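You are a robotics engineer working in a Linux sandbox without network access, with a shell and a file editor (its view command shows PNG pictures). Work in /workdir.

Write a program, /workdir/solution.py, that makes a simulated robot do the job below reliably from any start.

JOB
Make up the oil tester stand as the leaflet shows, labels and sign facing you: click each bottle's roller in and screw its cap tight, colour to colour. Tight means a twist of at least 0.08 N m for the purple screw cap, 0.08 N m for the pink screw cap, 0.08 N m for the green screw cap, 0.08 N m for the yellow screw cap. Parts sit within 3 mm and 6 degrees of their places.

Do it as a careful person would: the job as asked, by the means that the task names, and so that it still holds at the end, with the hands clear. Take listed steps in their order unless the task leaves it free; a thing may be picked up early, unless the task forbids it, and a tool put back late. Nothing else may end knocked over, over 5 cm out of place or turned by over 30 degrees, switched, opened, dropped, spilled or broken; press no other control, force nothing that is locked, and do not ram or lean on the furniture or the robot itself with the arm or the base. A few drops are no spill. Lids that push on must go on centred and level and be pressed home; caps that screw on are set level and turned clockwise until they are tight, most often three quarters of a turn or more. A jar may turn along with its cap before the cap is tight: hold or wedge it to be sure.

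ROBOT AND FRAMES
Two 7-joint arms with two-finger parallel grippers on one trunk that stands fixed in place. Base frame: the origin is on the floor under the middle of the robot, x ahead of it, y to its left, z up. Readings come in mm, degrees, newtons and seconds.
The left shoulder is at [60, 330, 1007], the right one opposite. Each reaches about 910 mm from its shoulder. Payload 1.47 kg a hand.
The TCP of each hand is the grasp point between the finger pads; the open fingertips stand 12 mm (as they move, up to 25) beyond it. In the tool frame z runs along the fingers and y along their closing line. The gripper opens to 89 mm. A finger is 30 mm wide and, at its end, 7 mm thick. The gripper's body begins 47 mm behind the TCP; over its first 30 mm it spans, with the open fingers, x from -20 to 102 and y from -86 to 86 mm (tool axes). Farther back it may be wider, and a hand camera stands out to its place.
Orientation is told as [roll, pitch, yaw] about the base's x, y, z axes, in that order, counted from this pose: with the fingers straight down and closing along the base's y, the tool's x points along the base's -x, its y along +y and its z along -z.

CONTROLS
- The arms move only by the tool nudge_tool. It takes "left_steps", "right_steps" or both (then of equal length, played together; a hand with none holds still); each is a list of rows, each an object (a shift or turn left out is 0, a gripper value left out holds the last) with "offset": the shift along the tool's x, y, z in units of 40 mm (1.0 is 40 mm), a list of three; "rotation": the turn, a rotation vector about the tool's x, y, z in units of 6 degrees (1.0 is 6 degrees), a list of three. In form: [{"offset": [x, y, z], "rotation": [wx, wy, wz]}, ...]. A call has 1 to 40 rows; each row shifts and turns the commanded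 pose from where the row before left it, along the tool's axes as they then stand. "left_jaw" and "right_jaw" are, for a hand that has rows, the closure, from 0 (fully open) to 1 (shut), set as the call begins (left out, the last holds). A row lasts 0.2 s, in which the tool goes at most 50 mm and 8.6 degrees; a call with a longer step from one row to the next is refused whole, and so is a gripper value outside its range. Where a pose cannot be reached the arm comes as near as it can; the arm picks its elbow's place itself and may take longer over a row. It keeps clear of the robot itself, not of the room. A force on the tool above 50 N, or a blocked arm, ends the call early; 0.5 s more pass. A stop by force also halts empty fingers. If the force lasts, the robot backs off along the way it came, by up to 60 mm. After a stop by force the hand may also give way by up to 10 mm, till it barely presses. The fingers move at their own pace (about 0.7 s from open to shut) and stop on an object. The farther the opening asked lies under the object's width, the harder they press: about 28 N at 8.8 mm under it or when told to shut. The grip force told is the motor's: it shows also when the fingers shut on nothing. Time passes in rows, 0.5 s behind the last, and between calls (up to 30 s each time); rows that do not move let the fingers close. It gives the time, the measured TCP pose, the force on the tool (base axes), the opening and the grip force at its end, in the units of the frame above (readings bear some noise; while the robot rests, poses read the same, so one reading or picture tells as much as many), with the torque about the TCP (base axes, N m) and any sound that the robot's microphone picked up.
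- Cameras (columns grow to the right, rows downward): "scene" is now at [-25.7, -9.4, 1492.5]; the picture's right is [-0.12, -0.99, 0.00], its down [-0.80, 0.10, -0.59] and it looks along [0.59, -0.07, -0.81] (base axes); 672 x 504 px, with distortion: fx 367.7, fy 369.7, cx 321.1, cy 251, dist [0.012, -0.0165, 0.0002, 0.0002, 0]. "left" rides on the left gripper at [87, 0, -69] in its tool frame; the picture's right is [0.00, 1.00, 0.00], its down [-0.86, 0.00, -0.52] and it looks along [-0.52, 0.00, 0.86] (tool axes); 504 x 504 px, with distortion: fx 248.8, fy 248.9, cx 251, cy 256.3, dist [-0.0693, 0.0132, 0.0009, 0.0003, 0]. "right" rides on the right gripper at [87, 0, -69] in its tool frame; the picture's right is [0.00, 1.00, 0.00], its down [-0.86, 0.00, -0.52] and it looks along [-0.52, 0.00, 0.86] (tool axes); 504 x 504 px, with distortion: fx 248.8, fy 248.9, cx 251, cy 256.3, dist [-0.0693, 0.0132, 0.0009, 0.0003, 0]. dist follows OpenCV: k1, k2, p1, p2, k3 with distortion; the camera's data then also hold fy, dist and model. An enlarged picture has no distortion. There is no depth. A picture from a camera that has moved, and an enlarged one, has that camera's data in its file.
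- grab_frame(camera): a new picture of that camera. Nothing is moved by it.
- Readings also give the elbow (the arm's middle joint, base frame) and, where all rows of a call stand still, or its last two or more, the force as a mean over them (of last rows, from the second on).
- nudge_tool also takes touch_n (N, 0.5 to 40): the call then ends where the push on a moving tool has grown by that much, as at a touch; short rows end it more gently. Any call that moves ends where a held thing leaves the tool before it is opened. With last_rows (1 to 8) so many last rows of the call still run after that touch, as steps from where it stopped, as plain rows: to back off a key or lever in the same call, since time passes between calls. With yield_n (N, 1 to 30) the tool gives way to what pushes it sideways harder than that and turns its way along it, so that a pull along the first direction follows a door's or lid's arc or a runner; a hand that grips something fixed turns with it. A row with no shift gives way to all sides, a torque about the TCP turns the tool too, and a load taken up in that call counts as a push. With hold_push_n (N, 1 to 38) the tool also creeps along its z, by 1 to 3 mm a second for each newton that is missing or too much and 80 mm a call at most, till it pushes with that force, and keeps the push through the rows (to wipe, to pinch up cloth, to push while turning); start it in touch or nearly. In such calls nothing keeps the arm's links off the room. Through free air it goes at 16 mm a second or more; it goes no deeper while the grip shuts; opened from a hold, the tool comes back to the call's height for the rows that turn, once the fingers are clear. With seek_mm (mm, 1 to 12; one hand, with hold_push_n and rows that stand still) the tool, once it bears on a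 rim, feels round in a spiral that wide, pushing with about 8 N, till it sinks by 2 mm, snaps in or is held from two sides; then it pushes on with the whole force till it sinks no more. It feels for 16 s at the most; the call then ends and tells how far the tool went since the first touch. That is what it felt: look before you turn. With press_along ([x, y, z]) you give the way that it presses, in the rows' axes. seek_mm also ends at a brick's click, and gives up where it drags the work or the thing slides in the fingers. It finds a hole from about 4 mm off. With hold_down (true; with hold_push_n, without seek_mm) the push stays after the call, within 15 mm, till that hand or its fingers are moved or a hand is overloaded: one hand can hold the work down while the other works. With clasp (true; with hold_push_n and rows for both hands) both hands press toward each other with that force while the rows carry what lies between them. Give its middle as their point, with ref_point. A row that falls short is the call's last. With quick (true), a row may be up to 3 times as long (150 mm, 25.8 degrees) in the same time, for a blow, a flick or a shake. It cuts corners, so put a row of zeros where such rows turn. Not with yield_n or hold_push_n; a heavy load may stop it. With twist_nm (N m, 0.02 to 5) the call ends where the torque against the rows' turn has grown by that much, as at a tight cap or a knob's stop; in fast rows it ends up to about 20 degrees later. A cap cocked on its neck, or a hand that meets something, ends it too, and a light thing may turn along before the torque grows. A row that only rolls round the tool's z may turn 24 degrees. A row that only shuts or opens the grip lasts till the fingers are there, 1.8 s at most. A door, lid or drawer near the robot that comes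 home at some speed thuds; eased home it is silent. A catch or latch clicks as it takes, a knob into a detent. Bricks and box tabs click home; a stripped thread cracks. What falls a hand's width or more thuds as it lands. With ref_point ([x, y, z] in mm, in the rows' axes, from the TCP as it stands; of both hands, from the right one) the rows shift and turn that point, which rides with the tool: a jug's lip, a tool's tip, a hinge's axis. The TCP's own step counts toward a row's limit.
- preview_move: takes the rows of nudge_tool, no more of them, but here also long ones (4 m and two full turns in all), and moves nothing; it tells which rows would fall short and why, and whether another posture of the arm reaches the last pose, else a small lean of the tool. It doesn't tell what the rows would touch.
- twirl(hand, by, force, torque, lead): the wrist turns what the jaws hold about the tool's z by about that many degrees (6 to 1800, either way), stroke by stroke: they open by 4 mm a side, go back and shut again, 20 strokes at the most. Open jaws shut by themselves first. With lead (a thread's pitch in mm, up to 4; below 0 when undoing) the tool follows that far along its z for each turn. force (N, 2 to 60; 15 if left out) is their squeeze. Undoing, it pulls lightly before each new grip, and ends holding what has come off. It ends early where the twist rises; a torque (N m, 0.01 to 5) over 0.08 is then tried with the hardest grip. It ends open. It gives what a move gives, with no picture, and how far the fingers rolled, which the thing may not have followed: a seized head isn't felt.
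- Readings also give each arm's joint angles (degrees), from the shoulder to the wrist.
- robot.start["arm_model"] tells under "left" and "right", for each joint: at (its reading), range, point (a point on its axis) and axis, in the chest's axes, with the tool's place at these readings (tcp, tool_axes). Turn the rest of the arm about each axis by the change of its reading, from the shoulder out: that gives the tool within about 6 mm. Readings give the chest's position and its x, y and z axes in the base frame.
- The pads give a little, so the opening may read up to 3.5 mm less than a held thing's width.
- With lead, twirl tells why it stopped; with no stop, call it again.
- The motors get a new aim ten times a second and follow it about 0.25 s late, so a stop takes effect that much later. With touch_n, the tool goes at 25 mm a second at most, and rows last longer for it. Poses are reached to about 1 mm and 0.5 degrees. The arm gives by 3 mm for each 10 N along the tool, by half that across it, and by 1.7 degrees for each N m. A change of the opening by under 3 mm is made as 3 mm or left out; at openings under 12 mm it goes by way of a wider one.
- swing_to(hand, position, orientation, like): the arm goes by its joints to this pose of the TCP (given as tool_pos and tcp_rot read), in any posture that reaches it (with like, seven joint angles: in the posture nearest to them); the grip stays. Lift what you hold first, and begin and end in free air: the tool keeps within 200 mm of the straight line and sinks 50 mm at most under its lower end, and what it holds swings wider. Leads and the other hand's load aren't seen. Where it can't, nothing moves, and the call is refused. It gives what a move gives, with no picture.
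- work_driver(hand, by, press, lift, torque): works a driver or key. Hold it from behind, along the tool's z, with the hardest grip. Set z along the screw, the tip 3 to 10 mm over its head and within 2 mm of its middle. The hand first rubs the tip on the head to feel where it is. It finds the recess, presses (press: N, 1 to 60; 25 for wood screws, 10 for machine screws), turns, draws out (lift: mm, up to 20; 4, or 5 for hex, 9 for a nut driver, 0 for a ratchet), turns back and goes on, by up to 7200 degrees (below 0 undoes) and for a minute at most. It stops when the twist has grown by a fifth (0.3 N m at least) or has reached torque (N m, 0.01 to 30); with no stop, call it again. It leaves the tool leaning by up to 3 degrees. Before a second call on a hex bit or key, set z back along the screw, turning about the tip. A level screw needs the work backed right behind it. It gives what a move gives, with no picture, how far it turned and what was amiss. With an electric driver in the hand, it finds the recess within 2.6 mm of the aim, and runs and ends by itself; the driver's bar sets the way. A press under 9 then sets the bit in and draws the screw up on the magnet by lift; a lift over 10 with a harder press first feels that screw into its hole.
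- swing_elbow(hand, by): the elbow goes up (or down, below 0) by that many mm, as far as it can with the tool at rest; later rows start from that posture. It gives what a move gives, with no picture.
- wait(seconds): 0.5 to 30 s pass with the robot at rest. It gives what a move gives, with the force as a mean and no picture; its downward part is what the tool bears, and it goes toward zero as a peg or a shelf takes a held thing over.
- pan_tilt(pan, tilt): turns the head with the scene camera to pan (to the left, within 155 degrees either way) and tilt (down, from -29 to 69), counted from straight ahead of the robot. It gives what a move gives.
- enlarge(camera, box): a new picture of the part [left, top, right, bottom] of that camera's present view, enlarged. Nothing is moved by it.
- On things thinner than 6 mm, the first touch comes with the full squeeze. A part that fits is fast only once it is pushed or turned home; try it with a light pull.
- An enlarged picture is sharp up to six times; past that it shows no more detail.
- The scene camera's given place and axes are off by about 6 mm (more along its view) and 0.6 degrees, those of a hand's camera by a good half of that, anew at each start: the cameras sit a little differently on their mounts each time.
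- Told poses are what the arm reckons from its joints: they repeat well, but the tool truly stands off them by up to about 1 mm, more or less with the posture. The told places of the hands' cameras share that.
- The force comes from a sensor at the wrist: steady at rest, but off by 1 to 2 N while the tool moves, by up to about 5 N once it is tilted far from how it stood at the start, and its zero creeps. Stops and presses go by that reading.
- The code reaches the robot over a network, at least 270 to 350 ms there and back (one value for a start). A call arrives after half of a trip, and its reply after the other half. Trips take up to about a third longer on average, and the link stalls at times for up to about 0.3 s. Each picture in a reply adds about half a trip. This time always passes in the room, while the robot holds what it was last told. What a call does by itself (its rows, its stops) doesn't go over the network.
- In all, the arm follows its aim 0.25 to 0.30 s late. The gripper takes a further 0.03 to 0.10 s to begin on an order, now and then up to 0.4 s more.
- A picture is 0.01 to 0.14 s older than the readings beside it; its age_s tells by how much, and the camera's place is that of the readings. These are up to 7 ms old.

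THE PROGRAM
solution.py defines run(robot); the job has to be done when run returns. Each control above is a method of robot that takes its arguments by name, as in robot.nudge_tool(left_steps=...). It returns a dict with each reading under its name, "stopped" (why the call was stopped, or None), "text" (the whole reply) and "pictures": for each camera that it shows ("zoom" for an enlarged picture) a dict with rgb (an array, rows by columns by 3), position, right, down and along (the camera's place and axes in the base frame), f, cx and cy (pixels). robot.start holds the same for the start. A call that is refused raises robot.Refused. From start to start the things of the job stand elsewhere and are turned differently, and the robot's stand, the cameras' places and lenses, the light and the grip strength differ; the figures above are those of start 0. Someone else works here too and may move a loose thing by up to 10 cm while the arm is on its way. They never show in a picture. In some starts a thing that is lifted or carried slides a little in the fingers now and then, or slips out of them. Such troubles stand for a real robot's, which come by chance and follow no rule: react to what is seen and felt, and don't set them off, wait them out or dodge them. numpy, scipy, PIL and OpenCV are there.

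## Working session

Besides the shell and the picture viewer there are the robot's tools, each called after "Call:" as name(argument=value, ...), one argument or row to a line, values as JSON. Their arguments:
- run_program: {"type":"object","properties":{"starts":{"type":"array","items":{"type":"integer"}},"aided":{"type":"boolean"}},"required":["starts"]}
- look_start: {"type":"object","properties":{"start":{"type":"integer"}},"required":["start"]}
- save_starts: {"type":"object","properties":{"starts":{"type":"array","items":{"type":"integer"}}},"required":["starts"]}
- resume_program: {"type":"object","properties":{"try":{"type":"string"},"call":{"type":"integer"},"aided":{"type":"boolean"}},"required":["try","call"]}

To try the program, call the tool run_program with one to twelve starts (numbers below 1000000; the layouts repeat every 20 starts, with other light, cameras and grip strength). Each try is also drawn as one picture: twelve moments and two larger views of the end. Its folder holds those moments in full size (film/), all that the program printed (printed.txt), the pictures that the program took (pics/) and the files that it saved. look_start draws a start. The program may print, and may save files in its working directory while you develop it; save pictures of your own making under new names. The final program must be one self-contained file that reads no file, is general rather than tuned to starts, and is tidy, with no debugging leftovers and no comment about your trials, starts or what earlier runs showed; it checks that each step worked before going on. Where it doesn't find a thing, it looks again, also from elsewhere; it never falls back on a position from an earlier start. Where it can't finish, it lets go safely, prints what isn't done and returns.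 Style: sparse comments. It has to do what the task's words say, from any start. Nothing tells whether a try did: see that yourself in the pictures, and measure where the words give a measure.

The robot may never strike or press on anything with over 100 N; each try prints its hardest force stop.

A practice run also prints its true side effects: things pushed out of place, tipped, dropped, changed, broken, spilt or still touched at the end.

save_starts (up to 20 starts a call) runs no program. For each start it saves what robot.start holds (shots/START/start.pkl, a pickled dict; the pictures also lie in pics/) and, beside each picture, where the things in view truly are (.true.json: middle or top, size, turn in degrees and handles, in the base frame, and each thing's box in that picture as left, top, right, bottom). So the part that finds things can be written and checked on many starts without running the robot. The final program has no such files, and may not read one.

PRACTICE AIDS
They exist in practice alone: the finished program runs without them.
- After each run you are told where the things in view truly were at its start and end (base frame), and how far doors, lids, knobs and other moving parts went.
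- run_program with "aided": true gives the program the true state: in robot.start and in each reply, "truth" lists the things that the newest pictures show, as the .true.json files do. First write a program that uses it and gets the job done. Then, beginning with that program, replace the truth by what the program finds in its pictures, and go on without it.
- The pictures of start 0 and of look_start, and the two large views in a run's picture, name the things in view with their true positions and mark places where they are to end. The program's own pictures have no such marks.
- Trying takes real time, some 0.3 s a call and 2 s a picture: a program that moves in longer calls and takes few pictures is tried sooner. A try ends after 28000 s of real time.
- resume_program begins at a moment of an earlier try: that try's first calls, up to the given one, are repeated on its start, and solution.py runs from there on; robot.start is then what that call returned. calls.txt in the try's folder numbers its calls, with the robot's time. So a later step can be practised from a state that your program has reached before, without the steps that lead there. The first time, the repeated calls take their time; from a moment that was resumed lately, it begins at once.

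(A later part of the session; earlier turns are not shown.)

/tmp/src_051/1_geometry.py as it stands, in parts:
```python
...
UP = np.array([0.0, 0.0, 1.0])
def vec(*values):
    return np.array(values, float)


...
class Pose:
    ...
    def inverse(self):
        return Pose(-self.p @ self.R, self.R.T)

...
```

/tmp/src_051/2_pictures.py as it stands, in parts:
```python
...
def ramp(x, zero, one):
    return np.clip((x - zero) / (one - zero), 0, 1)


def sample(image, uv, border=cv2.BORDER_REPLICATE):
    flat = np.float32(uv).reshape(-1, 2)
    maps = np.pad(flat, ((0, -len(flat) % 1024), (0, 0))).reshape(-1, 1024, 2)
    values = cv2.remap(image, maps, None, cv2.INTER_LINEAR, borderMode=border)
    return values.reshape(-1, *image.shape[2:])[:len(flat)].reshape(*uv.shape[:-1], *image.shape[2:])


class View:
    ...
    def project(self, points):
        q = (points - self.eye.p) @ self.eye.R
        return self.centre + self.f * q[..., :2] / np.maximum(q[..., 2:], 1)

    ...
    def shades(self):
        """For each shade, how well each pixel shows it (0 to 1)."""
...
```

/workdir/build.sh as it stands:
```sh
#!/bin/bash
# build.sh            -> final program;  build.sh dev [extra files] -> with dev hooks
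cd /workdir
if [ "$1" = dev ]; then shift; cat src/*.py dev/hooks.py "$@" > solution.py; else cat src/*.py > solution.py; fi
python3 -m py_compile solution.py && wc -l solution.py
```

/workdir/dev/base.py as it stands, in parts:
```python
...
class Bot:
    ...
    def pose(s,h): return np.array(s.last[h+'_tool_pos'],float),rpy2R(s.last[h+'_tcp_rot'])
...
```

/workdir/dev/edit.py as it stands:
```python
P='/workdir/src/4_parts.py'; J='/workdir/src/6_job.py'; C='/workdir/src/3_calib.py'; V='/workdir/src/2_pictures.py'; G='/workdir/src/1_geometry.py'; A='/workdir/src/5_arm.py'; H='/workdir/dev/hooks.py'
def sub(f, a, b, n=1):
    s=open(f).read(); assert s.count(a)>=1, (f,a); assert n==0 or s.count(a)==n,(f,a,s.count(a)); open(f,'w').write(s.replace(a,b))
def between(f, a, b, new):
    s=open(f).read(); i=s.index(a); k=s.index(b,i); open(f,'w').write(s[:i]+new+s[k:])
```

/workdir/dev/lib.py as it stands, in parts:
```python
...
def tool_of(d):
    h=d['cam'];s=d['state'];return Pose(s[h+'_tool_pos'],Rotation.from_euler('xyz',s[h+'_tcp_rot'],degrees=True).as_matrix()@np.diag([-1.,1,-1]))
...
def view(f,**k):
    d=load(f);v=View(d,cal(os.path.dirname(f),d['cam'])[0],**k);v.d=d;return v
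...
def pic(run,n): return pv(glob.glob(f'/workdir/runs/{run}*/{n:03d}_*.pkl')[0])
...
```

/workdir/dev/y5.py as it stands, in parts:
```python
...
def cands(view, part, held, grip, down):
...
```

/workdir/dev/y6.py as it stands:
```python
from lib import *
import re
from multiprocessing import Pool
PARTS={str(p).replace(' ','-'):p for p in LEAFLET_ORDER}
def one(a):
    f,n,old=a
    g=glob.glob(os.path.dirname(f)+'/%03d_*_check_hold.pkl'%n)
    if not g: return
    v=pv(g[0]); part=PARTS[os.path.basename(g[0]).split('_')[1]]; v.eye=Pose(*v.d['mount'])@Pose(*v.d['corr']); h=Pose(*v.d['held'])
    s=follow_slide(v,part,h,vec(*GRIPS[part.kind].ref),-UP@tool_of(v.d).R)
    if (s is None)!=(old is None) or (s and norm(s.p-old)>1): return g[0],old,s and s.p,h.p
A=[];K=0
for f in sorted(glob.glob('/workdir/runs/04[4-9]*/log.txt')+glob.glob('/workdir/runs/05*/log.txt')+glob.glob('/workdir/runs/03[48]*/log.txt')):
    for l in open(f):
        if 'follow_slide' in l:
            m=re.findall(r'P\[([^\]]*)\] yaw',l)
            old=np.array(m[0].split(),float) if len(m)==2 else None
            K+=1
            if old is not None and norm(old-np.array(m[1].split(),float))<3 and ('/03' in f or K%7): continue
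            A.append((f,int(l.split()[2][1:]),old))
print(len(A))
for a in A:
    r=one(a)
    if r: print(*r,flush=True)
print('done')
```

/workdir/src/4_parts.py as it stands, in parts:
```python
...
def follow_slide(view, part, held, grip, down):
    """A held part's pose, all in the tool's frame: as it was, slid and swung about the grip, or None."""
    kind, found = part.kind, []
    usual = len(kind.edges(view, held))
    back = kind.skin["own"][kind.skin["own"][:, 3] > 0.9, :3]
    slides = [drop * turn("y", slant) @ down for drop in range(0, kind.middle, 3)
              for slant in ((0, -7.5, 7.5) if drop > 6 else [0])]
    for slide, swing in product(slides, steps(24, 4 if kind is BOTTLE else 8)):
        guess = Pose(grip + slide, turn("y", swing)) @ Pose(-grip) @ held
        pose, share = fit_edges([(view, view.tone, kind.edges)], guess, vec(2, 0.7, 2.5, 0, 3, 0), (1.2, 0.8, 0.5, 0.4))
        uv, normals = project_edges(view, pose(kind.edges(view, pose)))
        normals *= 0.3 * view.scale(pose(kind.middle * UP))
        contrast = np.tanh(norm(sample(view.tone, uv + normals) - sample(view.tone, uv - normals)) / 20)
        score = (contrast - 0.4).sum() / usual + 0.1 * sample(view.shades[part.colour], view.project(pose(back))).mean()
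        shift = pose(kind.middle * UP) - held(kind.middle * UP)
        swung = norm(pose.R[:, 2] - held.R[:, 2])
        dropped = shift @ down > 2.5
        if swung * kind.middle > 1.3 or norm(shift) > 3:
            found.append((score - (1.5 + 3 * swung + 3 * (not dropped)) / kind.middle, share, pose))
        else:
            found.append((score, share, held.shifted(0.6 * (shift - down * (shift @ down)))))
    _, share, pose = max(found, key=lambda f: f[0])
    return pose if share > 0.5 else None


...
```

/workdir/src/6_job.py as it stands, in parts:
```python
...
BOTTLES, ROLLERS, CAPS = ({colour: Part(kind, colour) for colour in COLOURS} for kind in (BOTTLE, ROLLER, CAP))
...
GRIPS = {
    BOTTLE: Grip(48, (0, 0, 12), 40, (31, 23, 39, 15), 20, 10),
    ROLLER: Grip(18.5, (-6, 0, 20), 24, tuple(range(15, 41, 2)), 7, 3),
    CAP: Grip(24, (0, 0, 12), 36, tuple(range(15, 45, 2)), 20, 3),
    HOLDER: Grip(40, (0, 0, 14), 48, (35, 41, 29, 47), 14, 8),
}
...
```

View /tmp/a.png

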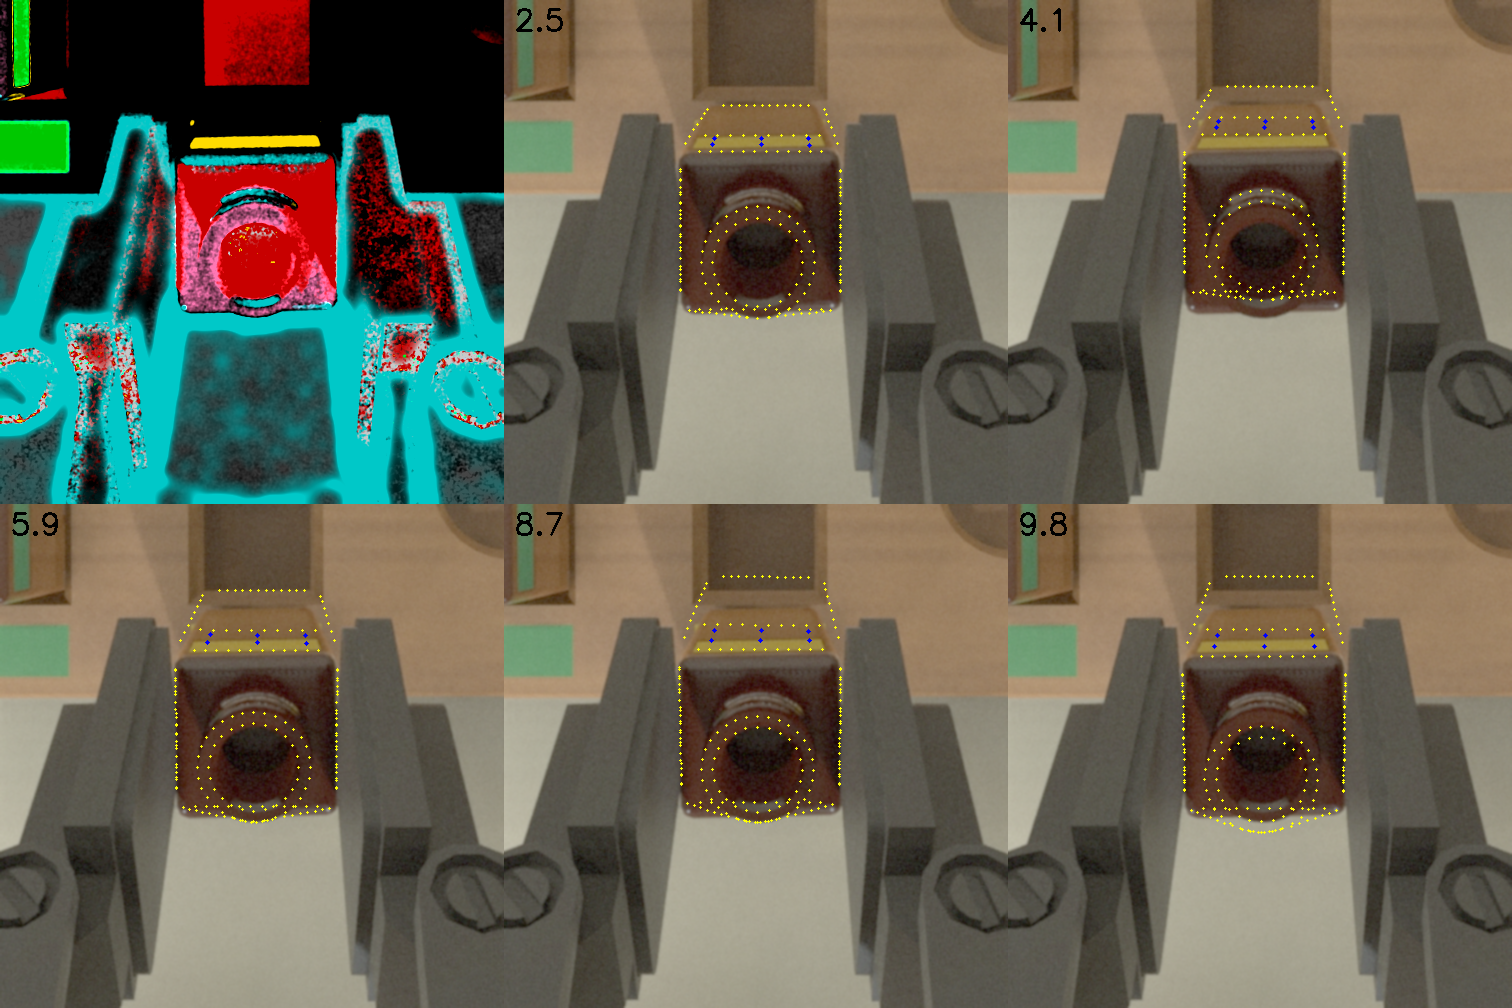

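```bash
cd /workdir/dev; cat > y7.py <<'E'
from y5 import *
for run,n,part in (('050_start97',45,BOTTLES['yellow']),('044_start73',45,BOTTLES['yellow']),('049_start96',21,BOTTLES['purple']),('047_start86',61,BOTTLES['green']),('038_start56',19,BOTTLES['purple']),('034_start33',19,BOTTLES['purple'])):
    v=pic(run,n); v.eye=Pose(*v.d['mount'])@Pose(*v.d['corr']); h=Pose(*v.d['held'])
    F=cands(v,part,h,vec(*GRIPS[part.kind].ref),-UP@tool_of(v.d).R)
    back = part.kind.skin["own"][part.kind.skin["own"][:, 3] > 0.9, :3]
    G=sorted([(f[0]+0.1*sample(v.shades[part.colour],v.project(f[-1](back))).mean(),f) for f in F],key=lambda g:-g[0]); seen=set()
    for s,f in G:
        k=round(f[2]/2)
        if k not in seen and len(seen)<5: seen.add(k); print('%.3f'%s,np.array(f[:6]),f[-1].p,'face',f[-1].inverse()(v.eye.p)[0]-13)
    print()
E
python y7.py
```

```text
0.486 [  0.41   0.76  -7.25  25.21 184.     0.82] [-44.47  -0.17  70.34] face 0.3563989741509843
0.479 [  0.38   0.78   2.5   26.18 189.     0.78] [-36.79  -0.06  76.4 ] face 24.19804873623709
0.462 [  0.37   0.65  -4.86  26.21 185.     0.78] [-43.08  -0.1   72.54] face 6.238093405358832
0.446 [  0.35   0.66  -5.07  27.03 184.     0.76] [-43.54  -0.11  73.2 ] face 5.467056250203921
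0.439 [  0.34   0.67 -17.03  26.01 183.     0.75] [-51.    -0.13  65.85] face -25.913231044787402

0.469 [  0.37   0.7   17.37  24.02 208.     0.75] [-27.09   0.01  77.84] face 65.69181524651336
0.463 [  0.36   0.66  16.75  23.73 208.     0.74] [-27.49   0.01  77.39] face 64.2763563013282
0.420 [  0.32   0.6   10.49  23.56 201.     0.71] [-32.81   0.02  75.07] face 50.57218022768319
0.413 [  0.31   0.63  11.93  23.99 206.     0.7 ] [-31.48   0.06  76.16] face 53.503934457982595
0.407 [  0.31   0.54  19.22  28.99 209.     0.69] [-29.56  -0.41  81.72] face 72.88295426862788

0.500 [  0.4    0.7   -0.15  15.56 190.     0.81] [-31.77  -0.    67.05] face 18.03595153951817
0.435 [  0.33   0.69  -6.76  15.78 185.     0.75] [-37.17  -0.01  63.78] face 4.252559296678335
0.427 [  0.35   0.62  -1.82  15.32 189.     0.76] [-33.16  -0.02  65.93] face 14.770217750927593
0.408 [  0.36   0.7  -10.63  14.18 182.     0.78] [-39.37  -0.02  60.18] face -3.564245210309144
0.403 [  0.31   0.64 -14.25  14.27 181.     0.73] [-41.1   -0.03  58.67] face -12.341386600156925

0.532 [  0.44   0.82   0.03  15.89 189.     0.84] [-32.48  -0.04  67.03] face 15.409356822604977
0.476 [  0.42   0.74  -1.32  15.84 188.     0.82] [-33.77  -0.06  66.18] face 12.773833271636299
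0.436 [  0.34   0.67 -12.37  14.86 181.     0.75] [-40.89  -0.09  59.78] face -12.180968707414534
0.434 [  0.43   0.8   -8.11  16.19 182.     0.85] [-39.82  -0.08  62.54] face -1.4234950670743896
0.434 [  0.33   0.72  -5.56  17.01 185.     0.74] [-37.5   -0.08  65.12] face 3.2086512682802635

0.503 [  0.4    0.75   3.62  16.52 196.     0.8 ] [-28.31  -0.05  70.17] face 26.911388760988622
0.495 [  0.4    0.8    2.67  16.38 196.     0.8 ] [-29.25  -0.04  69.48] face 25.165517903604837
0.452 [  0.35   0.69  -0.33  16.72 190.     0.76] [-31.55  -0.04  68.54] face 18.403217566639903
0.447 [  0.35   0.74  -6.08  16.01 186.     0.77] [-36.24  -0.04  64.67] face 6.564118976953601
0.432 [  0.38   0.75   6.43  15.76 197.     0.78] [-24.49  -0.04  71.38] face 31.427251718202434

0.484 [  0.38   0.75  11.29  17.62 204.     0.76] [-26.24  -0.04  71.96] face 43.21772980823337
0.464 [  0.36   0.68   5.3   16.52 196.     0.75] [-30.53  -0.04  68.75] face 30.16931812962413
0.432 [  0.33   0.7   10.22  16.96 202.     0.71] [-26.88  -0.03  70.96] face 40.919476744515855
0.418 [  0.37   0.73  13.28  16.21 206.     0.74] [-22.89  -0.1   72.01] face 45.97647962185117
0.396 [  0.3    0.61   3.63  18.23 194.     0.69] [-32.91  -0.    69.42] face 26.804686800188932
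```

```bash
cd /workdir/dev; cat > z3.py <<'E'
from edit import *
sub(P,'''        score = (contrast - 0.4).sum() / usual + 0.1 * sample(view.shades[part.colour], view.project(pose(back))).mean()
''','''        back_shown = ramp(pose.inverse()(view.eye.p)[0] - kind.width / 2, 0, 12)
        coloured = sample(view.shades[part.colour], view.project(pose(back))).mean()
        score = (contrast - 0.4).sum() / usual + 0.1 * back_shown * coloured
''')
E
python z3.py; sed -i 's/K%7/K%6/' y6.py; time timeout 570 python y6.py
```

```text
172
/workdir/runs/034_start27/038_yellow-bottle_check_hold.pkl [-19.2  -0.1  54.9] [-25.16  -0.05  52.88] [-24.72   0.    53.14]
/workdir/runs/034_start33/019_purple-bottle_check_hold.pkl [-25.7  -0.   71. ] [-26.24  -0.04  71.96] [-24.72  -0.    53.14]
/workdir/runs/044_start73/045_yellow-bottle_check_hold.pkl [-48.8  -0.   64.4] [-27.09   0.01  77.84] [-24.72  -0.    53.14]
/workdir/runs/046_start86/037_pink-bottle_check_hold.pkl [-25.3  -0.   77.6] [-27.86  -0.02  76.09] [-24.72   0.    53.14]
/workdir/runs/050_start97/045_yellow-bottle_check_hold.pkl [-45.6  -0.1  71.9] [-36.79  -0.06  76.4 ] [-24.72  -0.    53.14]
/workdir/runs/051_start100/106_holder_check_hold.pkl [-37.2   0.   45.1] [-29.38   0.05  52.63] [-22.94  -0.    46.77]
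done
real	4m30.192s
user	4m27.727s
sys	0m1.119s
```

```bash
cd /workdir; ./build.sh dev; awk 'length>120' src/*.py
```

```text
1683 solution.py
```

Call:
run_program(
  starts=[100,105,108,97,112,113,114,115,116,117,118,119],
)

```text
start 100: the program ran to its end; ended at 1462 s after 682 calls; force stops 0; side effects: none; picture: runs/053_start100/film.png
truly, at the start (base frame, mm): calm blend bottle middle [732.0, -200.0, 787.0], turned -76.0 degrees; love blend bottle middle [735.0, -275.0, 787.0], turned -112.0 degrees; luck blend bottle middle [732.0, 220.0, 787.0], turned -99.0 degrees; joy blend bottle middle [735.0, 295.0, 787.0], turned -63.0 degrees; oil sign middle [809.0, 255.0, 813.0], turned -90.0 degrees; scent strip holder middle [802.0, -235.0, 788.0], turned 0.0 degrees; purple roller middle [602.0, 225.0, 764.0], turned 0.0 degrees; purple screw cap middle [665.0, -270.0, 766.0], turned 0.0 degrees; pink roller middle [602.0, -260.0, 764.0], turned 0.0 degrees; pink screw cap middle [665.0, 220.0, 766.0], turned 0.0 degrees; green roller middle [602.0, -205.0, 764.0], turned 0.0 degrees; green screw cap middle [665.0, 290.0, 766.0], turned 0.0 degrees; yellow roller middle [602.0, 280.0, 764.0], turned 0.0 degrees; yellow screw cap middle [665.0, -200.0, 766.0], turned 0.0 degrees
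truly, at the end (base frame, mm): calm blend bottle middle [718.0, 125.0, 797.0], turned -92.0 degrees; love blend bottle middle [718.0, 67.0, 797.0], turned -93.0 degrees; luck blend bottle middle [718.0, 9.0, 797.0], turned -92.0 degrees; joy blend bottle middle [718.0, -49.0, 797.0], turned -92.0 degrees; oil sign middle [775.0, 39.0, 825.0], turned -90.0 degrees; scent strip holder middle [731.0, -107.0, 804.0], turned 75.0 degrees; purple roller middle [718.0, 125.0, 839.0], turned -19.0 degrees; purple screw cap middle [718.0, 125.0, 839.0], turned 77.0 degrees; pink roller middle [718.0, 67.0, 839.0], turned 4.0 degrees; pink screw cap middle [718.0, 67.0, 839.0], turned 35.0 degrees; green roller middle [718.0, 9.0, 839.0], turned 25.0 degrees; green screw cap middle [718.0, 9.0, 839.0], turned 32.0 degrees; yellow roller middle [718.0, -49.0, 839.0], turned -31.0 degrees; yellow screw cap middle [718.0, -49.0, 839.0], turned 81.0 degrees; moon t-shirt middle [785.0, 531.0, 775.0], its own corners (two of the hem, then the upper outer ends) [[810.0, 471.0, 741.0], [763.0, 522.0, 741.0], [797.0, 635.0, 742.0], [825.0, 555.0, 741.0]], the middle of its top edge [806.0, 547.0, 817.0], 17% lying open; oil work board middle [702.0, 10.0, 753.0], turned -90.0 degrees
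 end t1462 calls 682 pics 108 real 904

start 105: the program ran to its end; ended at 1552 s after 745 calls; force stops 0; side effects: none; picture: runs/053_start105/film.png
truly, at the start (base frame, mm): calm blend bottle middle [732.0, -200.0, 787.0], turned -76.0 degrees; love blend bottle middle [735.0, -275.0, 787.0], turned -112.0 degrees; luck blend bottle middle [732.0, 220.0, 787.0], turned -99.0 degrees; joy blend bottle middle [735.0, 295.0, 787.0], turned -63.0 degrees; oil sign middle [809.0, 255.0, 813.0], turned -90.0 degrees; scent strip holder middle [802.0, -235.0, 788.0], turned 0.0 degrees; purple roller middle [602.0, 225.0, 764.0], turned 0.0 degrees; purple screw cap middle [665.0, -270.0, 766.0], turned 0.0 degrees; pink roller middle [602.0, -260.0, 764.0], turned 0.0 degrees; pink screw cap middle [665.0, 220.0, 766.0], turned 0.0 degrees; green roller middle [602.0, -205.0, 764.0], turned 0.0 degrees; green screw cap middle [665.0, 290.0, 766.0], turned 0.0 degrees; yellow roller middle [602.0, 280.0, 764.0], turned 0.0 degrees; yellow screw cap middle [665.0, -200.0, 766.0], turned 0.0 degrees
truly, at the end (base frame, mm): calm blend bottle middle [721.0, 125.0, 797.0], turned -92.0 degrees; love blend bottle middle [720.0, 67.0, 797.0], turned -92.0 degrees; luck blend bottle middle [720.0, 9.0, 797.0], turned -92.0 degrees; joy blend bottle middle [720.0, -49.0, 797.0], turned -93.0 degrees; oil sign middle [777.0, 37.0, 825.0], turned -90.0 degrees; scent strip holder middle [734.0, -107.0, 804.0], turned 74.0 degrees; purple roller middle [721.0, 125.0, 839.0], turned -19.0 degrees; purple screw cap middle [721.0, 125.0, 839.0], turned 77.0 degrees; pink roller middle [720.0, 67.0, 839.0], turned 29.0 degrees; pink screw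 cap middle [720.0, 67.0, 839.0], turned 36.0 degrees; green roller middle [720.0, 9.0, 839.0], turned 25.0 degrees; green screw cap middle [720.0, 9.0, 839.0], turned 32.0 degrees; yellow roller middle [720.0, -49.0, 839.0], turned -32.0 degrees; yellow screw cap middle [720.0, -49.0, 839.0], turned 80.0 degrees; moon t-shirt middle [785.0, 531.0, 775.0], its own corners (two of the hem, then the upper outer ends) [[810.0, 471.0, 741.0], [763.0, 522.0, 741.0], [797.0, 635.0, 742.0], [825.0, 555.0, 741.0]], the middle of its top edge [806.0, 547.0, 817.0], 17% lying open; oil work board middle [702.0, 10.0, 753.0], turned -90.0 degrees
 end t1552 calls 745 pics 119 real 1002

start 108: the program ran to its end; ended at 1514 s after 708 calls; force stops 0; side effects: none; picture: runs/053_start108/film.png
truly, at the start (base frame, mm): calm blend bottle middle [732.0, -200.0, 787.0], turned -76.0 degrees; love blend bottle middle [735.0, -275.0, 787.0], turned -112.0 degrees; luck blend bottle middle [732.0, 220.0, 787.0], turned -99.0 degrees; joy blend bottle middle [735.0, 295.0, 787.0], turned -63.0 degrees; oil sign middle [809.0, 255.0, 813.0], turned -90.0 degrees; scent strip holder middle [802.0, -235.0, 788.0], turned 0.0 degrees; purple roller middle [602.0, 225.0, 764.0], turned 0.0 degrees; purple screw cap middle [665.0, -270.0, 766.0], turned 0.0 degrees; pink roller middle [602.0, -260.0, 764.0], turned 0.0 degrees; pink screw cap middle [665.0, 220.0, 766.0], turned 0.0 degrees; green roller middle [602.0, -205.0, 764.0], turned 0.0 degrees; green screw cap middle [665.0, 290.0, 766.0], turned 0.0 degrees; yellow roller middle [602.0, 280.0, 764.0], turned 0.0 degrees; yellow screw cap middle [665.0, -200.0, 766.0], turned 0.0 degrees;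 door middle [0.0, -672.0, 999.0], turned to 0.0 degrees (shut 0.0, open 100.0)
truly, at the end (base frame, mm): calm blend bottle middle [720.0, 124.0, 797.0], turned -92.0 degrees; love blend bottle middle [720.0, 66.0, 797.0], turned -93.0 degrees; luck blend bottle middle [720.0, 8.0, 797.0], turned -92.0 degrees; joy blend bottle middle [719.0, -50.0, 797.0], turned -92.0 degrees; oil sign middle [776.0, 37.0, 825.0], turned -90.0 degrees; scent strip holder middle [734.0, -109.0, 804.0], turned 79.0 degrees; purple roller middle [720.0, 124.0, 839.0], turned -20.0 degrees; purple screw cap middle [720.0, 124.0, 839.0], turned 77.0 degrees; pink screw cap middle [720.0, 66.0, 839.0], turned 36.0 degrees; green screw cap middle [720.0, 8.0, 839.0], turned 32.0 degrees; yellow roller middle [719.0, -50.0, 839.0], turned -32.0 degrees; yellow screw cap middle [719.0, -50.0, 839.0], turned 81.0 degrees; moon t-shirt middle [785.0, 531.0, 775.0], its own corners (two of the hem, then the upper outer ends) [[810.0, 471.0, 741.0], [763.0, 522.0, 741.0], [797.0, 635.0, 742.0], [825.0, 555.0, 741.0]], the middle of its top edge [806.0, 547.0, 817.0], 17% lying open; oil work board middle [702.0, 10.0, 753.0], turned -90.0 degrees; tester stand middle [738.0, 9.0, 764.0], turned -90.0 degrees
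truly, parts that move: door turns from 0 (shut) to 100 (open) degrees: 0 at the start, 0 to 0 on the way, 0 at the end
 end t1514 calls 708 pics 111 real 944

start 97: the program ran to its end; ended at 1553 s after 737 calls; force stops 0; side effects: none; picture: runs/053_start97/film.png
truly, at the start (base frame, mm): calm blend bottle middle [732.0, -200.0, 787.0], turned -76.0 degrees; love blend bottle middle [735.0, -275.0, 787.0], turned -112.0 degrees; luck blend bottle middle [732.0, 220.0, 787.0], turned -99.0 degrees; joy blend bottle middle [735.0, 295.0, 787.0], turned -63.0 degrees; oil sign middle [809.0, 255.0, 813.0], turned -90.0 degrees; scent strip holder middle [802.0, -235.0, 788.0], turned 0.0 degrees; purple roller middle [602.0, 225.0, 764.0], turned 0.0 degrees; purple screw cap middle [665.0, -270.0, 766.0], turned 0.0 degrees; pink roller middle [602.0, -260.0, 764.0], turned 0.0 degrees; pink screw cap middle [665.0, 220.0, 766.0], turned 0.0 degrees; green roller middle [602.0, -205.0, 764.0], turned 0.0 degrees; green screw cap middle [665.0, 290.0, 766.0], turned 0.0 degrees; yellow roller middle [602.0, 280.0, 764.0], turned 0.0 degrees; yellow screw cap middle [665.0, -200.0, 766.0], turned 0.0 degrees; oil work board middle [702.0, 10.0, 753.0], turned -90.0 degrees; tester stand middle [737.0, 10.0, 764.0], turned -90.0 degrees
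truly, at the end (base frame, mm): calm blend bottle middle [721.0, 125.0, 797.0], turned -93.0 degrees; love blend bottle middle [720.0, 67.0, 797.0], turned -93.0 degrees; luck blend bottle middle [720.0, 9.0, 797.0], turned -93.0 degrees; joy blend bottle middle [720.0, -49.0, 797.0], turned -92.0 degrees; oil sign middle [778.0, 39.0, 825.0], turned -90.0 degrees; scent strip holder middle [734.0, -108.0, 804.0], turned 75.0 degrees; purple roller middle [721.0, 125.0, 839.0], turned -5.0 degrees; purple screw cap middle [721.0, 125.0, 839.0], turned 77.0 degrees; pink roller middle [720.0, 67.0, 839.0], turned 29.0 degrees; pink screw cap middle [720.0, 67.0, 839.0], turned 36.0 degrees; green roller middle [720.0, 9.0, 839.0], turned -3.0 degrees; green screw cap middle [720.0, 9.0, 839.0], turned 32.0 degrees; yellow roller middle [720.0, -49.0, 839.0], turned -47.0 degrees; yellow screw cap middle [720.0, -49.0, 839.0], turned 81.0 degrees; moon t-shirt middle [785.0, 531.0, 775.0], its own corners (two of the hem, then the upper outer ends) [[810.0, 471.0, 741.0], [763.0, 522.0, 741.0], [797.0, 635.0, 742.0], [825.0, 555.0, 741.0]], the middle of its top edge [806.0, 547.0, 817.0], 17% lying open; oil work board middle [702.0, 10.0, 753.0], turned -90.0 degrees
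 end t1553 calls 737 pics 117 real 966

start 112: the program ran to its end; ended at 1606 s after 723 calls; force stops 0; side effects: none; picture: runs/053_start112/film.png
truly, at the start (base frame, mm): calm blend bottle middle [732.0, -200.0, 787.0], turned -76.0 degrees; love blend bottle middle [735.0, -275.0, 787.0], turned -112.0 degrees; luck blend bottle middle [732.0, 220.0, 787.0], turned -99.0 degrees; joy blend bottle middle [735.0, 295.0, 787.0], turned -63.0 degrees; oil sign middle [809.0, 255.0, 813.0], turned -90.0 degrees; scent strip holder middle [802.0, -235.0, 788.0], turned 0.0 degrees; purple roller middle [602.0, 225.0, 764.0], turned 0.0 degrees; purple screw cap middle [665.0, -270.0, 766.0], turned 0.0 degrees; pink roller middle [602.0, -260.0, 764.0], turned 0.0 degrees; pink screw cap middle [665.0, 220.0, 766.0], turned 0.0 degrees; green roller middle [602.0, -205.0, 764.0], turned 0.0 degrees; green screw cap middle [665.0, 290.0, 766.0], turned 0.0 degrees; yellow roller middle [602.0, 280.0, 764.0], turned 0.0 degrees; yellow screw cap middle [665.0, -200.0, 766.0], turned 0.0 degrees; oil work board middle [702.0, 10.0, 753.0], turned -90.0 degrees; tester stand middle [737.0, 10.0, 764.0], turned -90.0 degrees
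truly, at the end (base frame, mm): calm blend bottle middle [720.0, 126.0, 797.0], turned -92.0 degrees; love blend bottle middle [720.0, 67.0, 797.0], turned -92.0 degrees; luck blend bottle middle [720.0, 10.0, 797.0], turned -92.0 degrees; joy blend bottle middle [719.0, -48.0, 797.0], turned -93.0 degrees; oil sign middle [776.0, 38.0, 825.0], turned -90.0 degrees; scent strip holder middle [732.0, -106.0, 804.0], turned 75.0 degrees; purple roller middle [720.0, 126.0, 839.0], turned -20.0 degrees; purple screw cap middle [720.0, 126.0, 839.0], turned 77.0 degrees; pink screw cap middle [720.0, 67.0, 839.0], turned 36.0 degrees; green roller middle [720.0, 10.0, 839.0], turned 25.0 degrees; green screw cap middle [720.0, 10.0, 839.0], turned 32.0 degrees; yellow roller middle [719.0, -48.0, 839.0], turned -32.0 degrees; yellow screw cap middle [719.0, -48.0, 839.0], turned 81.0 degrees; moon t-shirt middle [785.0, 531.0, 775.0], its own corners (two of the hem, then the upper outer ends) [[810.0, 471.0, 741.0], [763.0, 522.0, 741.0], [797.0, 635.0, 742.0], [825.0, 555.0, 741.0]], the middle of its top edge [806.0, 547.0, 817.0], 17% lying open; oil work board middle [702.0, 10.0, 753.0], turned -90.0 degrees; tester stand middle [738.0, 11.0, 764.0], turned -90.0 degrees
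 end t1606 calls 723 pics 112 real 992

start 113: the program ran to its end; ended at 1408 s after 669 calls; force stops 0; side effects: none; picture: runs/053_start113/film.png
truly, at the start (base frame, mm): calm blend bottle middle [732.0, -200.0, 787.0], turned -76.0 degrees; love blend bottle middle [735.0, -275.0, 787.0], turned -112.0 degrees; luck blend bottle middle [732.0, 220.0, 787.0], turned -99.0 degrees; joy blend bottle middle [735.0, 295.0, 787.0], turned -63.0 degrees; oil sign middle [809.0, 255.0, 813.0], turned -90.0 degrees; scent strip holder middle [802.0, -235.0, 788.0], turned 0.0 degrees; purple roller middle [602.0, 225.0, 764.0], turned 0.0 degrees; purple screw cap middle [665.0, -270.0, 766.0], turned 0.0 degrees; pink roller middle [602.0, -260.0, 764.0], turned 0.0 degrees; pink screw cap middle [665.0, 220.0, 766.0], turned 0.0 degrees; green roller middle [602.0, -205.0, 764.0], turned 0.0 degrees; green screw cap middle [665.0, 290.0, 766.0], turned 0.0 degrees; yellow roller middle [602.0, 280.0, 764.0], turned 0.0 degrees; yellow screw cap middle [665.0, -200.0, 766.0], turned 0.0 degrees; door middle [0.0, -672.0, 999.0], turned to 0.0 degrees (shut 0.0, open 100.0)
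truly, at the end (base frame, mm): calm blend bottle middle [720.0, 125.0, 797.0], turned -92.0 degrees; love blend bottle middle [720.0, 67.0, 797.0], turned -92.0 degrees; luck blend bottle middle [720.0, 9.0, 797.0], turned -92.0 degrees; joy blend bottle middle [719.0, -49.0, 797.0], turned -92.0 degrees; oil sign middle [776.0, 38.0, 825.0], turned -90.0 degrees; scent strip holder middle [734.0, -108.0, 804.0], turned 75.0 degrees; purple roller middle [720.0, 125.0, 839.0], turned -19.0 degrees; purple screw cap middle [720.0, 125.0, 839.0], turned 77.0 degrees; pink screw cap middle [720.0, 67.0, 839.0], turned 36.0 degrees; green screw cap middle [720.0, 9.0, 839.0], turned 32.0 degrees; yellow roller middle [719.0, -49.0, 839.0], turned -32.0 degrees; yellow screw cap middle [719.0, -49.0, 839.0], turned 81.0 degrees; moon t-shirt middle [785.0, 531.0, 775.0], its own corners (two of the hem, then the upper outer ends) [[810.0, 471.0, 741.0], [763.0, 522.0, 741.0], [797.0, 635.0, 742.0], [825.0, 555.0, 741.0]], the middle of its top edge [806.0, 547.0, 817.0], 17% lying open; oil work board middle [702.0, 10.0, 753.0], turned -90.0 degrees; tester stand middle [738.0, 10.0, 764.0], turned -90.0 degrees
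truly, parts that move: door turns from 0 (shut) to 100 (open) degrees: 0 at the start, 0 to 0 on the way, 0 at the end
 end t1407 calls 669 pics 108 real 870

start 114: the program ran to its end; ended at 1538 s after 744 calls; force stops 0; side effects: none; picture: runs/053_start114/film.png
truly, at the start (base frame, mm): calm blend bottle middle [732.0, -200.0, 787.0], turned -76.0 degrees; love blend bottle middle [735.0, -275.0, 787.0], turned -112.0 degrees; luck blend bottle middle [732.0, 220.0, 787.0], turned -99.0 degrees; joy blend bottle middle [735.0, 295.0, 787.0], turned -63.0 degrees; oil sign middle [809.0, 255.0, 813.0], turned -90.0 degrees; scent strip holder middle [802.0, -235.0, 788.0], turned 0.0 degrees; purple roller middle [602.0, 225.0, 764.0], turned 0.0 degrees; purple screw cap middle [665.0, -270.0, 766.0], turned 0.0 degrees; pink roller middle [602.0, -260.0, 764.0], turned 0.0 degrees; pink screw cap middle [665.0, 220.0, 766.0], turned 0.0 degrees; green roller middle [602.0, -205.0, 764.0], turned 0.0 degrees; green screw cap middle [665.0, 290.0, 766.0], turned 0.0 degrees; yellow roller middle [602.0, 280.0, 764.0], turned 0.0 degrees; yellow screw cap middle [665.0, -200.0, 766.0], turned 0.0 degrees; oil work board middle [702.0, 10.0, 753.0], turned -90.0 degrees; tester stand middle [737.0, 10.0, 764.0], turned -90.0 degrees
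truly, at the end (base frame, mm): calm blend bottle middle [721.0, 125.0, 797.0], turned -93.0 degrees; love blend bottle middle [721.0, 67.0, 797.0], turned -93.0 degrees; luck blend bottle middle [721.0, 9.0, 797.0], turned -93.0 degrees; joy blend bottle middle [720.0, -49.0, 797.0], turned -92.0 degrees; oil sign middle [777.0, 37.0, 825.0], turned -90.0 degrees; scent strip holder middle [734.0, -108.0, 804.0], turned 75.0 degrees; purple roller middle [721.0, 125.0, 839.0], turned -20.0 degrees; purple screw cap middle [721.0, 125.0, 839.0], turned 77.0 degrees; pink roller middle [721.0, 67.0, 839.0], turned 28.0 degrees; pink screw cap middle [721.0, 67.0, 839.0], turned 36.0 degrees; green roller middle [721.0, 9.0, 839.0], turned 25.0 degrees; green screw cap middle [721.0, 9.0, 839.0], turned 32.0 degrees; yellow roller middle [720.0, -49.0, 839.0], turned -32.0 degrees; yellow screw cap middle [720.0, -49.0, 839.0], turned 81.0 degrees; moon t-shirt middle [785.0, 531.0, 775.0], its own corners (two of the hem, then the upper outer ends) [[810.0, 471.0, 741.0], [763.0, 522.0, 741.0], [797.0, 635.0, 742.0], [825.0, 555.0, 741.0]], the middle of its top edge [806.0, 547.0, 817.0], 17% lying open; oil work board middle [702.0, 10.0, 753.0], turned -90.0 degrees
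 end t1538 calls 744 pics 117 real 983

start 115: the program ran to its end; ended at 1449 s after 654 calls; force stops 0; side effects: none; picture: runs/053_start115/film.png
truly, at the start (base frame, mm): calm blend bottle middle [732.0, -200.0, 787.0], turned -76.0 degrees; love blend bottle middle [735.0, -275.0, 787.0], turned -112.0 degrees; luck blend bottle middle [732.0, 220.0, 787.0], turned -99.0 degrees; joy blend bottle middle [735.0, 295.0, 787.0], turned -63.0 degrees; oil sign middle [809.0, 255.0, 813.0], turned -90.0 degrees; scent strip holder middle [802.0, -235.0, 788.0], turned 0.0 degrees; purple roller middle [602.0, 225.0, 764.0], turned 0.0 degrees; purple screw cap middle [665.0, -270.0, 766.0], turned 0.0 degrees; pink roller middle [602.0, -260.0, 764.0], turned 0.0 degrees; pink screw cap middle [665.0, 220.0, 766.0], turned 0.0 degrees; green roller middle [602.0, -205.0, 764.0], turned 0.0 degrees; green screw cap middle [665.0, 290.0, 766.0], turned 0.0 degrees; yellow roller middle [602.0, 280.0, 764.0], turned 0.0 degrees; yellow screw cap middle [665.0, -200.0, 766.0], turned 0.0 degrees; oil work board middle [702.0, 10.0, 753.0], turned -90.0 degrees; tester stand middle [737.0, 10.0, 764.0], turned -90.0 degrees
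truly, at the end (base frame, mm): calm blend bottle middle [720.0, 124.0, 797.0], turned -93.0 degrees; love blend bottle middle [720.0, 67.0, 797.0], turned -92.0 degrees; luck blend bottle middle [720.0, 9.0, 797.0], turned -92.0 degrees; joy blend bottle middle [720.0, -50.0, 797.0], turned -92.0 degrees; oil sign middle [776.0, 38.0, 825.0], turned -90.0 degrees; scent strip holder middle [733.0, -110.0, 804.0], turned 75.0 degrees; purple roller middle [720.0, 124.0, 839.0], turned -20.0 degrees; purple screw cap middle [720.0, 124.0, 839.0], turned 78.0 degrees; pink screw cap middle [720.0, 67.0, 839.0], turned 36.0 degrees; green screw cap middle [720.0, 9.0, 839.0], turned 32.0 degrees; yellow roller middle [720.0, -50.0, 839.0], turned -32.0 degrees; yellow screw cap middle [720.0, -50.0, 839.0], turned 80.0 degrees; moon t-shirt middle [785.0, 531.0, 775.0], its own corners (two of the hem, then the upper outer ends) [[810.0, 471.0, 741.0], [763.0, 522.0, 741.0], [797.0, 635.0, 742.0], [825.0, 555.0, 741.0]], the middle of its top edge [806.0, 547.0, 817.0], 17% lying open; oil work board middle [702.0, 10.0, 753.0], turned -90.0 degrees; tester stand middle [738.0, 9.0, 764.0], turned -90.0 degrees
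 end t1449 calls 654 pics 108 real 897

start 116: the program ran to its end; ended at 1550 s after 741 calls; force stops 0; side effects: none; picture: runs/053_start116/film.png
truly, at the start (base frame, mm): calm blend bottle middle [732.0, -200.0, 787.0], turned -76.0 degrees; love blend bottle middle [735.0, -275.0, 787.0], turned -112.0 degrees; luck blend bottle middle [732.0, 220.0, 787.0], turned -99.0 degrees; joy blend bottle middle [735.0, 295.0, 787.0], turned -63.0 degrees; oil sign middle [809.0, 255.0, 813.0], turned -90.0 degrees; scent strip holder middle [802.0, -235.0, 788.0], turned 0.0 degrees; purple roller middle [602.0, 225.0, 764.0], turned 0.0 degrees; purple screw cap middle [665.0, -270.0, 766.0], turned 0.0 degrees; pink roller middle [602.0, -260.0, 764.0], turned 0.0 degrees; pink screw cap middle [665.0, 220.0, 766.0], turned 0.0 degrees; green roller middle [602.0, -205.0, 764.0], turned 0.0 degrees; green screw cap middle [665.0, 290.0, 766.0], turned 0.0 degrees; yellow roller middle [602.0, 280.0, 764.0], turned 0.0 degrees; yellow screw cap middle [665.0, -200.0, 766.0], turned 0.0 degrees; door middle [0.0, -672.0, 999.0], turned to 0.0 degrees (shut 0.0, open 100.0)
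truly, at the end (base frame, mm): calm blend bottle middle [720.0, 124.0, 797.0], turned -92.0 degrees; love blend bottle middle [720.0, 66.0, 797.0], turned -93.0 degrees; luck blend bottle middle [720.0, 8.0, 797.0], turned -92.0 degrees; joy blend bottle middle [720.0, -50.0, 797.0], turned -92.0 degrees; oil sign middle [776.0, 37.0, 825.0], turned -90.0 degrees; scent strip holder middle [733.0, -110.0, 804.0], turned 75.0 degrees; purple roller middle [720.0, 124.0, 839.0], turned -19.0 degrees; purple screw cap middle [720.0, 124.0, 839.0], turned 77.0 degrees; pink screw cap middle [720.0, 66.0, 839.0], turned 35.0 degrees; green roller middle [720.0, 8.0, 839.0], turned 25.0 degrees; green screw cap middle [720.0, 8.0, 839.0], turned 32.0 degrees; yellow roller middle [720.0, -50.0, 839.0], turned -32.0 degrees; yellow screw cap middle [720.0, -50.0, 839.0], turned 81.0 degrees; moon t-shirt middle [785.0, 531.0, 775.0], its own corners (two of the hem, then the upper outer ends) [[810.0, 471.0, 741.0], [763.0, 522.0, 741.0], [797.0, 635.0, 742.0], [825.0, 555.0, 741.0]], the middle of its top edge [806.0, 547.0, 817.0], 17% lying open; oil work board middle [702.0, 10.0, 753.0], turned -90.0 degrees; tester stand middle [738.0, 9.0, 764.0], turned -90.0 degrees
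truly, parts that move: door turns from 0 (shut) to 100 (open) degrees: 0 at the start, 0 to 0 on the way, 0 at the end
 end t1550 calls 741 pics 114 real 956

start 117: the program ran to its end; ended at 1532 s after 697 calls; force stops 0; side effects: none; picture: runs/053_start117/film.png
truly, at the start (base frame, mm): calm blend bottle middle [732.0, -200.0, 787.0], turned -76.0 degrees; love blend bottle middle [735.0, -275.0, 787.0], turned -112.0 degrees; luck blend bottle middle [732.0, 220.0, 787.0], turned -99.0 degrees; joy blend bottle middle [735.0, 295.0, 787.0], turned -63.0 degrees; oil sign middle [809.0, 255.0, 813.0], turned -90.0 degrees; scent strip holder middle [802.0, -235.0, 788.0], turned 0.0 degrees; purple roller middle [602.0, 225.0, 764.0], turned 0.0 degrees; purple screw cap middle [665.0, -270.0, 766.0], turned 0.0 degrees; pink roller middle [602.0, -260.0, 764.0], turned 0.0 degrees; pink screw cap middle [665.0, 220.0, 766.0], turned 0.0 degrees; green roller middle [602.0, -205.0, 764.0], turned 0.0 degrees; green screw cap middle [665.0, 290.0, 766.0], turned 0.0 degrees; yellow roller middle [602.0, 280.0, 764.0], turned 0.0 degrees; yellow screw cap middle [665.0, -200.0, 766.0], turned 0.0 degrees; oil work board middle [702.0, 10.0, 753.0], turned -90.0 degrees; moon t-shirt middle [785.0, 531.0, 775.0], its own corners (two of the hem, then the upper outer ends) [[810.0, 471.0, 741.0], [763.0, 522.0, 741.0], [797.0, 635.0, 742.0], [825.0, 555.0, 741.0]], the middle of its top edge [806.0, 547.0, 817.0], 17% lying open
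truly, at the end (base frame, mm): calm blend bottle middle [719.0, 125.0, 797.0], turned -92.0 degrees; love blend bottle middle [719.0, 67.0, 797.0], turned -92.0 degrees; luck blend bottle middle [719.0, 9.0, 797.0], turned -92.0 degrees; joy blend bottle middle [719.0, -49.0, 797.0], turned -93.0 degrees; oil sign middle [776.0, 39.0, 825.0], turned -90.0 degrees; scent strip holder middle [732.0, -107.0, 804.0], turned 74.0 degrees; purple roller middle [719.0, 125.0, 839.0], turned -4.0 degrees; purple screw cap middle [719.0, 125.0, 839.0], turned 77.0 degrees; pink screw cap middle [719.0, 67.0, 839.0], turned 36.0 degrees; green screw cap middle [719.0, 9.0, 839.0], turned 32.0 degrees; yellow roller middle [719.0, -49.0, 839.0], turned -32.0 degrees; yellow screw cap middle [719.0, -49.0, 839.0], turned 81.0 degrees; moon t-shirt middle [785.0, 531.0, 775.0], its own corners (two of the hem, then the upper outer ends) [[810.0, 471.0, 741.0], [763.0, 522.0, 741.0], [797.0, 635.0, 742.0], [825.0, 555.0, 741.0]], the middle of its top edge [806.0, 547.0, 817.0], 17% lying open; oil work board middle [702.0, 10.0, 753.0], turned -90.0 degrees; tester stand middle [737.0, 10.0, 764.0], turned -90.0 degrees
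 end t1531 calls 697 pics 113 real 943

start 118: the program ran to its end; ended at 2205 s after 1098 calls; force stops 0; side effects: none; picture: runs/053_start118/film.png
truly, at the start (base frame, mm): calm blend bottle middle [732.0, -200.0, 787.0], turned -76.0 degrees; love blend bottle middle [735.0, -275.0, 787.0], turned -112.0 degrees; luck blend bottle middle [732.0, 220.0, 787.0], turned -99.0 degrees; joy blend bottle middle [735.0, 295.0, 787.0], turned -63.0 degrees; oil sign middle [809.0, 255.0, 813.0], turned -90.0 degrees; scent strip holder middle [802.0, -235.0, 788.0], turned 0.0 degrees; purple roller middle [602.0, 225.0, 764.0], turned 0.0 degrees; purple screw cap middle [665.0, -270.0, 766.0], turned 0.0 degrees; pink roller middle [602.0, -260.0, 764.0], turned 0.0 degrees; pink screw cap middle [665.0, 220.0, 766.0], turned 0.0 degrees; green roller middle [602.0, -205.0, 764.0], turned 0.0 degrees; green screw cap middle [665.0, 290.0, 766.0], turned 0.0 degrees; yellow roller middle [602.0, 280.0, 764.0], turned 0.0 degrees; yellow screw cap middle [665.0, -200.0, 766.0], turned 0.0 degrees; oil work board middle [702.0, 10.0, 753.0], turned -90.0 degrees; tester stand middle [737.0, 10.0, 764.0], turned -90.0 degrees
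truly, at the end (base frame, mm): calm blend bottle middle [717.0, 124.0, 797.0], turned -92.0 degrees; love blend bottle middle [717.0, 66.0, 797.0], turned -92.0 degrees; luck blend bottle middle [717.0, 8.0, 797.0], turned -92.0 degrees; joy blend bottle middle [717.0, -50.0, 797.0], turned -92.0 degrees; oil sign middle [834.0, 235.0, 763.0], turned -91.0 degrees; scent strip holder middle [730.0, -108.0, 804.0], turned 75.0 degrees; purple roller middle [717.0, 124.0, 839.0], turned -20.0 degrees; purple screw cap middle [717.0, 124.0, 839.0], turned 78.0 degrees; pink screw cap middle [717.0, 66.0, 839.0], turned 36.0 degrees; green screw cap middle [717.0, 8.0, 839.0], turned 31.0 degrees; yellow roller middle [717.0, -50.0, 839.0], turned -32.0 degrees; yellow screw cap middle [717.0, -50.0, 839.0], turned 81.0 degrees; moon t-shirt middle [785.0, 531.0, 775.0], its own corners (two of the hem, then the upper outer ends) [[810.0, 471.0, 741.0], [763.0, 522.0, 741.0], [797.0, 635.0, 742.0], [825.0, 555.0, 741.0]], the middle of its top edge [806.0, 547.0, 817.0], 17% lying open; oil work board middle [702.0, 10.0, 753.0], turned -90.0 degrees; tester stand middle [735.0, 9.0, 764.0], turned -90.0 degrees
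Not done: the sign; it isn't to be seen.
[sign p106: the held thing left th] [sign p116: it isn't to be seen] [sign p126: it isn't to be seen] [sign p136: it isn't to be seen] [sign p146: it isn't to be seen] [sign p156: it isn't to be seen] [sign p166: it isn't to be seen] ...16 end t2205 calls 1098 pics 256 real 1132

start 119: the program ran to its end; ended at 1537 s after 701 calls; force stops 0; side effects: none; picture: runs/053_start119/film.png
truly, at the start (base frame, mm): calm blend bottle middle [732.0, -200.0, 787.0], turned -76.0 degrees; love blend bottle middle [735.0, -275.0, 787.0], turned -112.0 degrees; luck blend bottle middle [732.0, 220.0, 787.0], turned -99.0 degrees; joy blend bottle middle [735.0, 295.0, 787.0], turned -63.0 degrees; oil sign middle [809.0, 255.0, 813.0], turned -90.0 degrees; scent strip holder middle [802.0, -235.0, 788.0], turned 0.0 degrees; purple roller middle [602.0, 225.0, 764.0], turned 0.0 degrees; purple screw cap middle [665.0, -270.0, 766.0], turned 0.0 degrees; pink roller middle [602.0, -260.0, 764.0], turned 0.0 degrees; pink screw cap middle [665.0, 220.0, 766.0], turned 0.0 degrees; green roller middle [602.0, -205.0, 764.0], turned 0.0 degrees; green screw cap middle [665.0, 290.0, 766.0], turned 0.0 degrees; yellow roller middle [602.0, 280.0, 764.0], turned 0.0 degrees; yellow screw cap middle [665.0, -200.0, 766.0], turned 0.0 degrees; moon t-shirt middle [785.0, 531.0, 775.0], its own corners (two of the hem, then the upper outer ends) [[810.0, 471.0, 741.0], [763.0, 522.0, 741.0], [797.0, 635.0, 742.0], [825.0, 555.0, 741.0]], the middle of its top edge [806.0, 547.0, 817.0], 17% lying open
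truly, at the end (base frame, mm): calm blend bottle middle [720.0, 124.0, 797.0], turned -93.0 degrees; love blend bottle middle [720.0, 66.0, 797.0], turned -92.0 degrees; luck blend bottle middle [720.0, 8.0, 797.0], turned -92.0 degrees; joy blend bottle middle [719.0, -50.0, 797.0], turned -93.0 degrees; oil sign middle [776.0, 38.0, 825.0], turned -90.0 degrees; scent strip holder middle [733.0, -110.0, 804.0], turned 75.0 degrees; purple roller middle [720.0, 124.0, 839.0], turned -20.0 degrees; purple screw cap middle [720.0, 124.0, 839.0], turned 77.0 degrees; pink screw cap middle [720.0, 66.0, 839.0], turned 36.0 degrees; green screw cap middle [720.0, 8.0, 839.0], turned 32.0 degrees; yellow roller middle [719.0, -50.0, 839.0], turned -32.0 degrees; yellow screw cap middle [719.0, -50.0, 839.0], turned 81.0 degrees; moon t-shirt middle [785.0, 531.0, 775.0], its own corners (two of the hem, then the upper outer ends) [[810.0, 471.0, 741.0], [763.0, 522.0, 741.0], [797.0, 635.0, 742.0], [825.0, 555.0, 741.0]], the middle of its top edge [806.0, 547.0, 817.0], 17% lying open; oil work board middle [702.0, 10.0, 753.0], turned -90.0 degrees; tester stand middle [738.0, 9.0, 764.0], turned -90.0 degrees
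 end t1537 calls 701 pics 108 real 971
```

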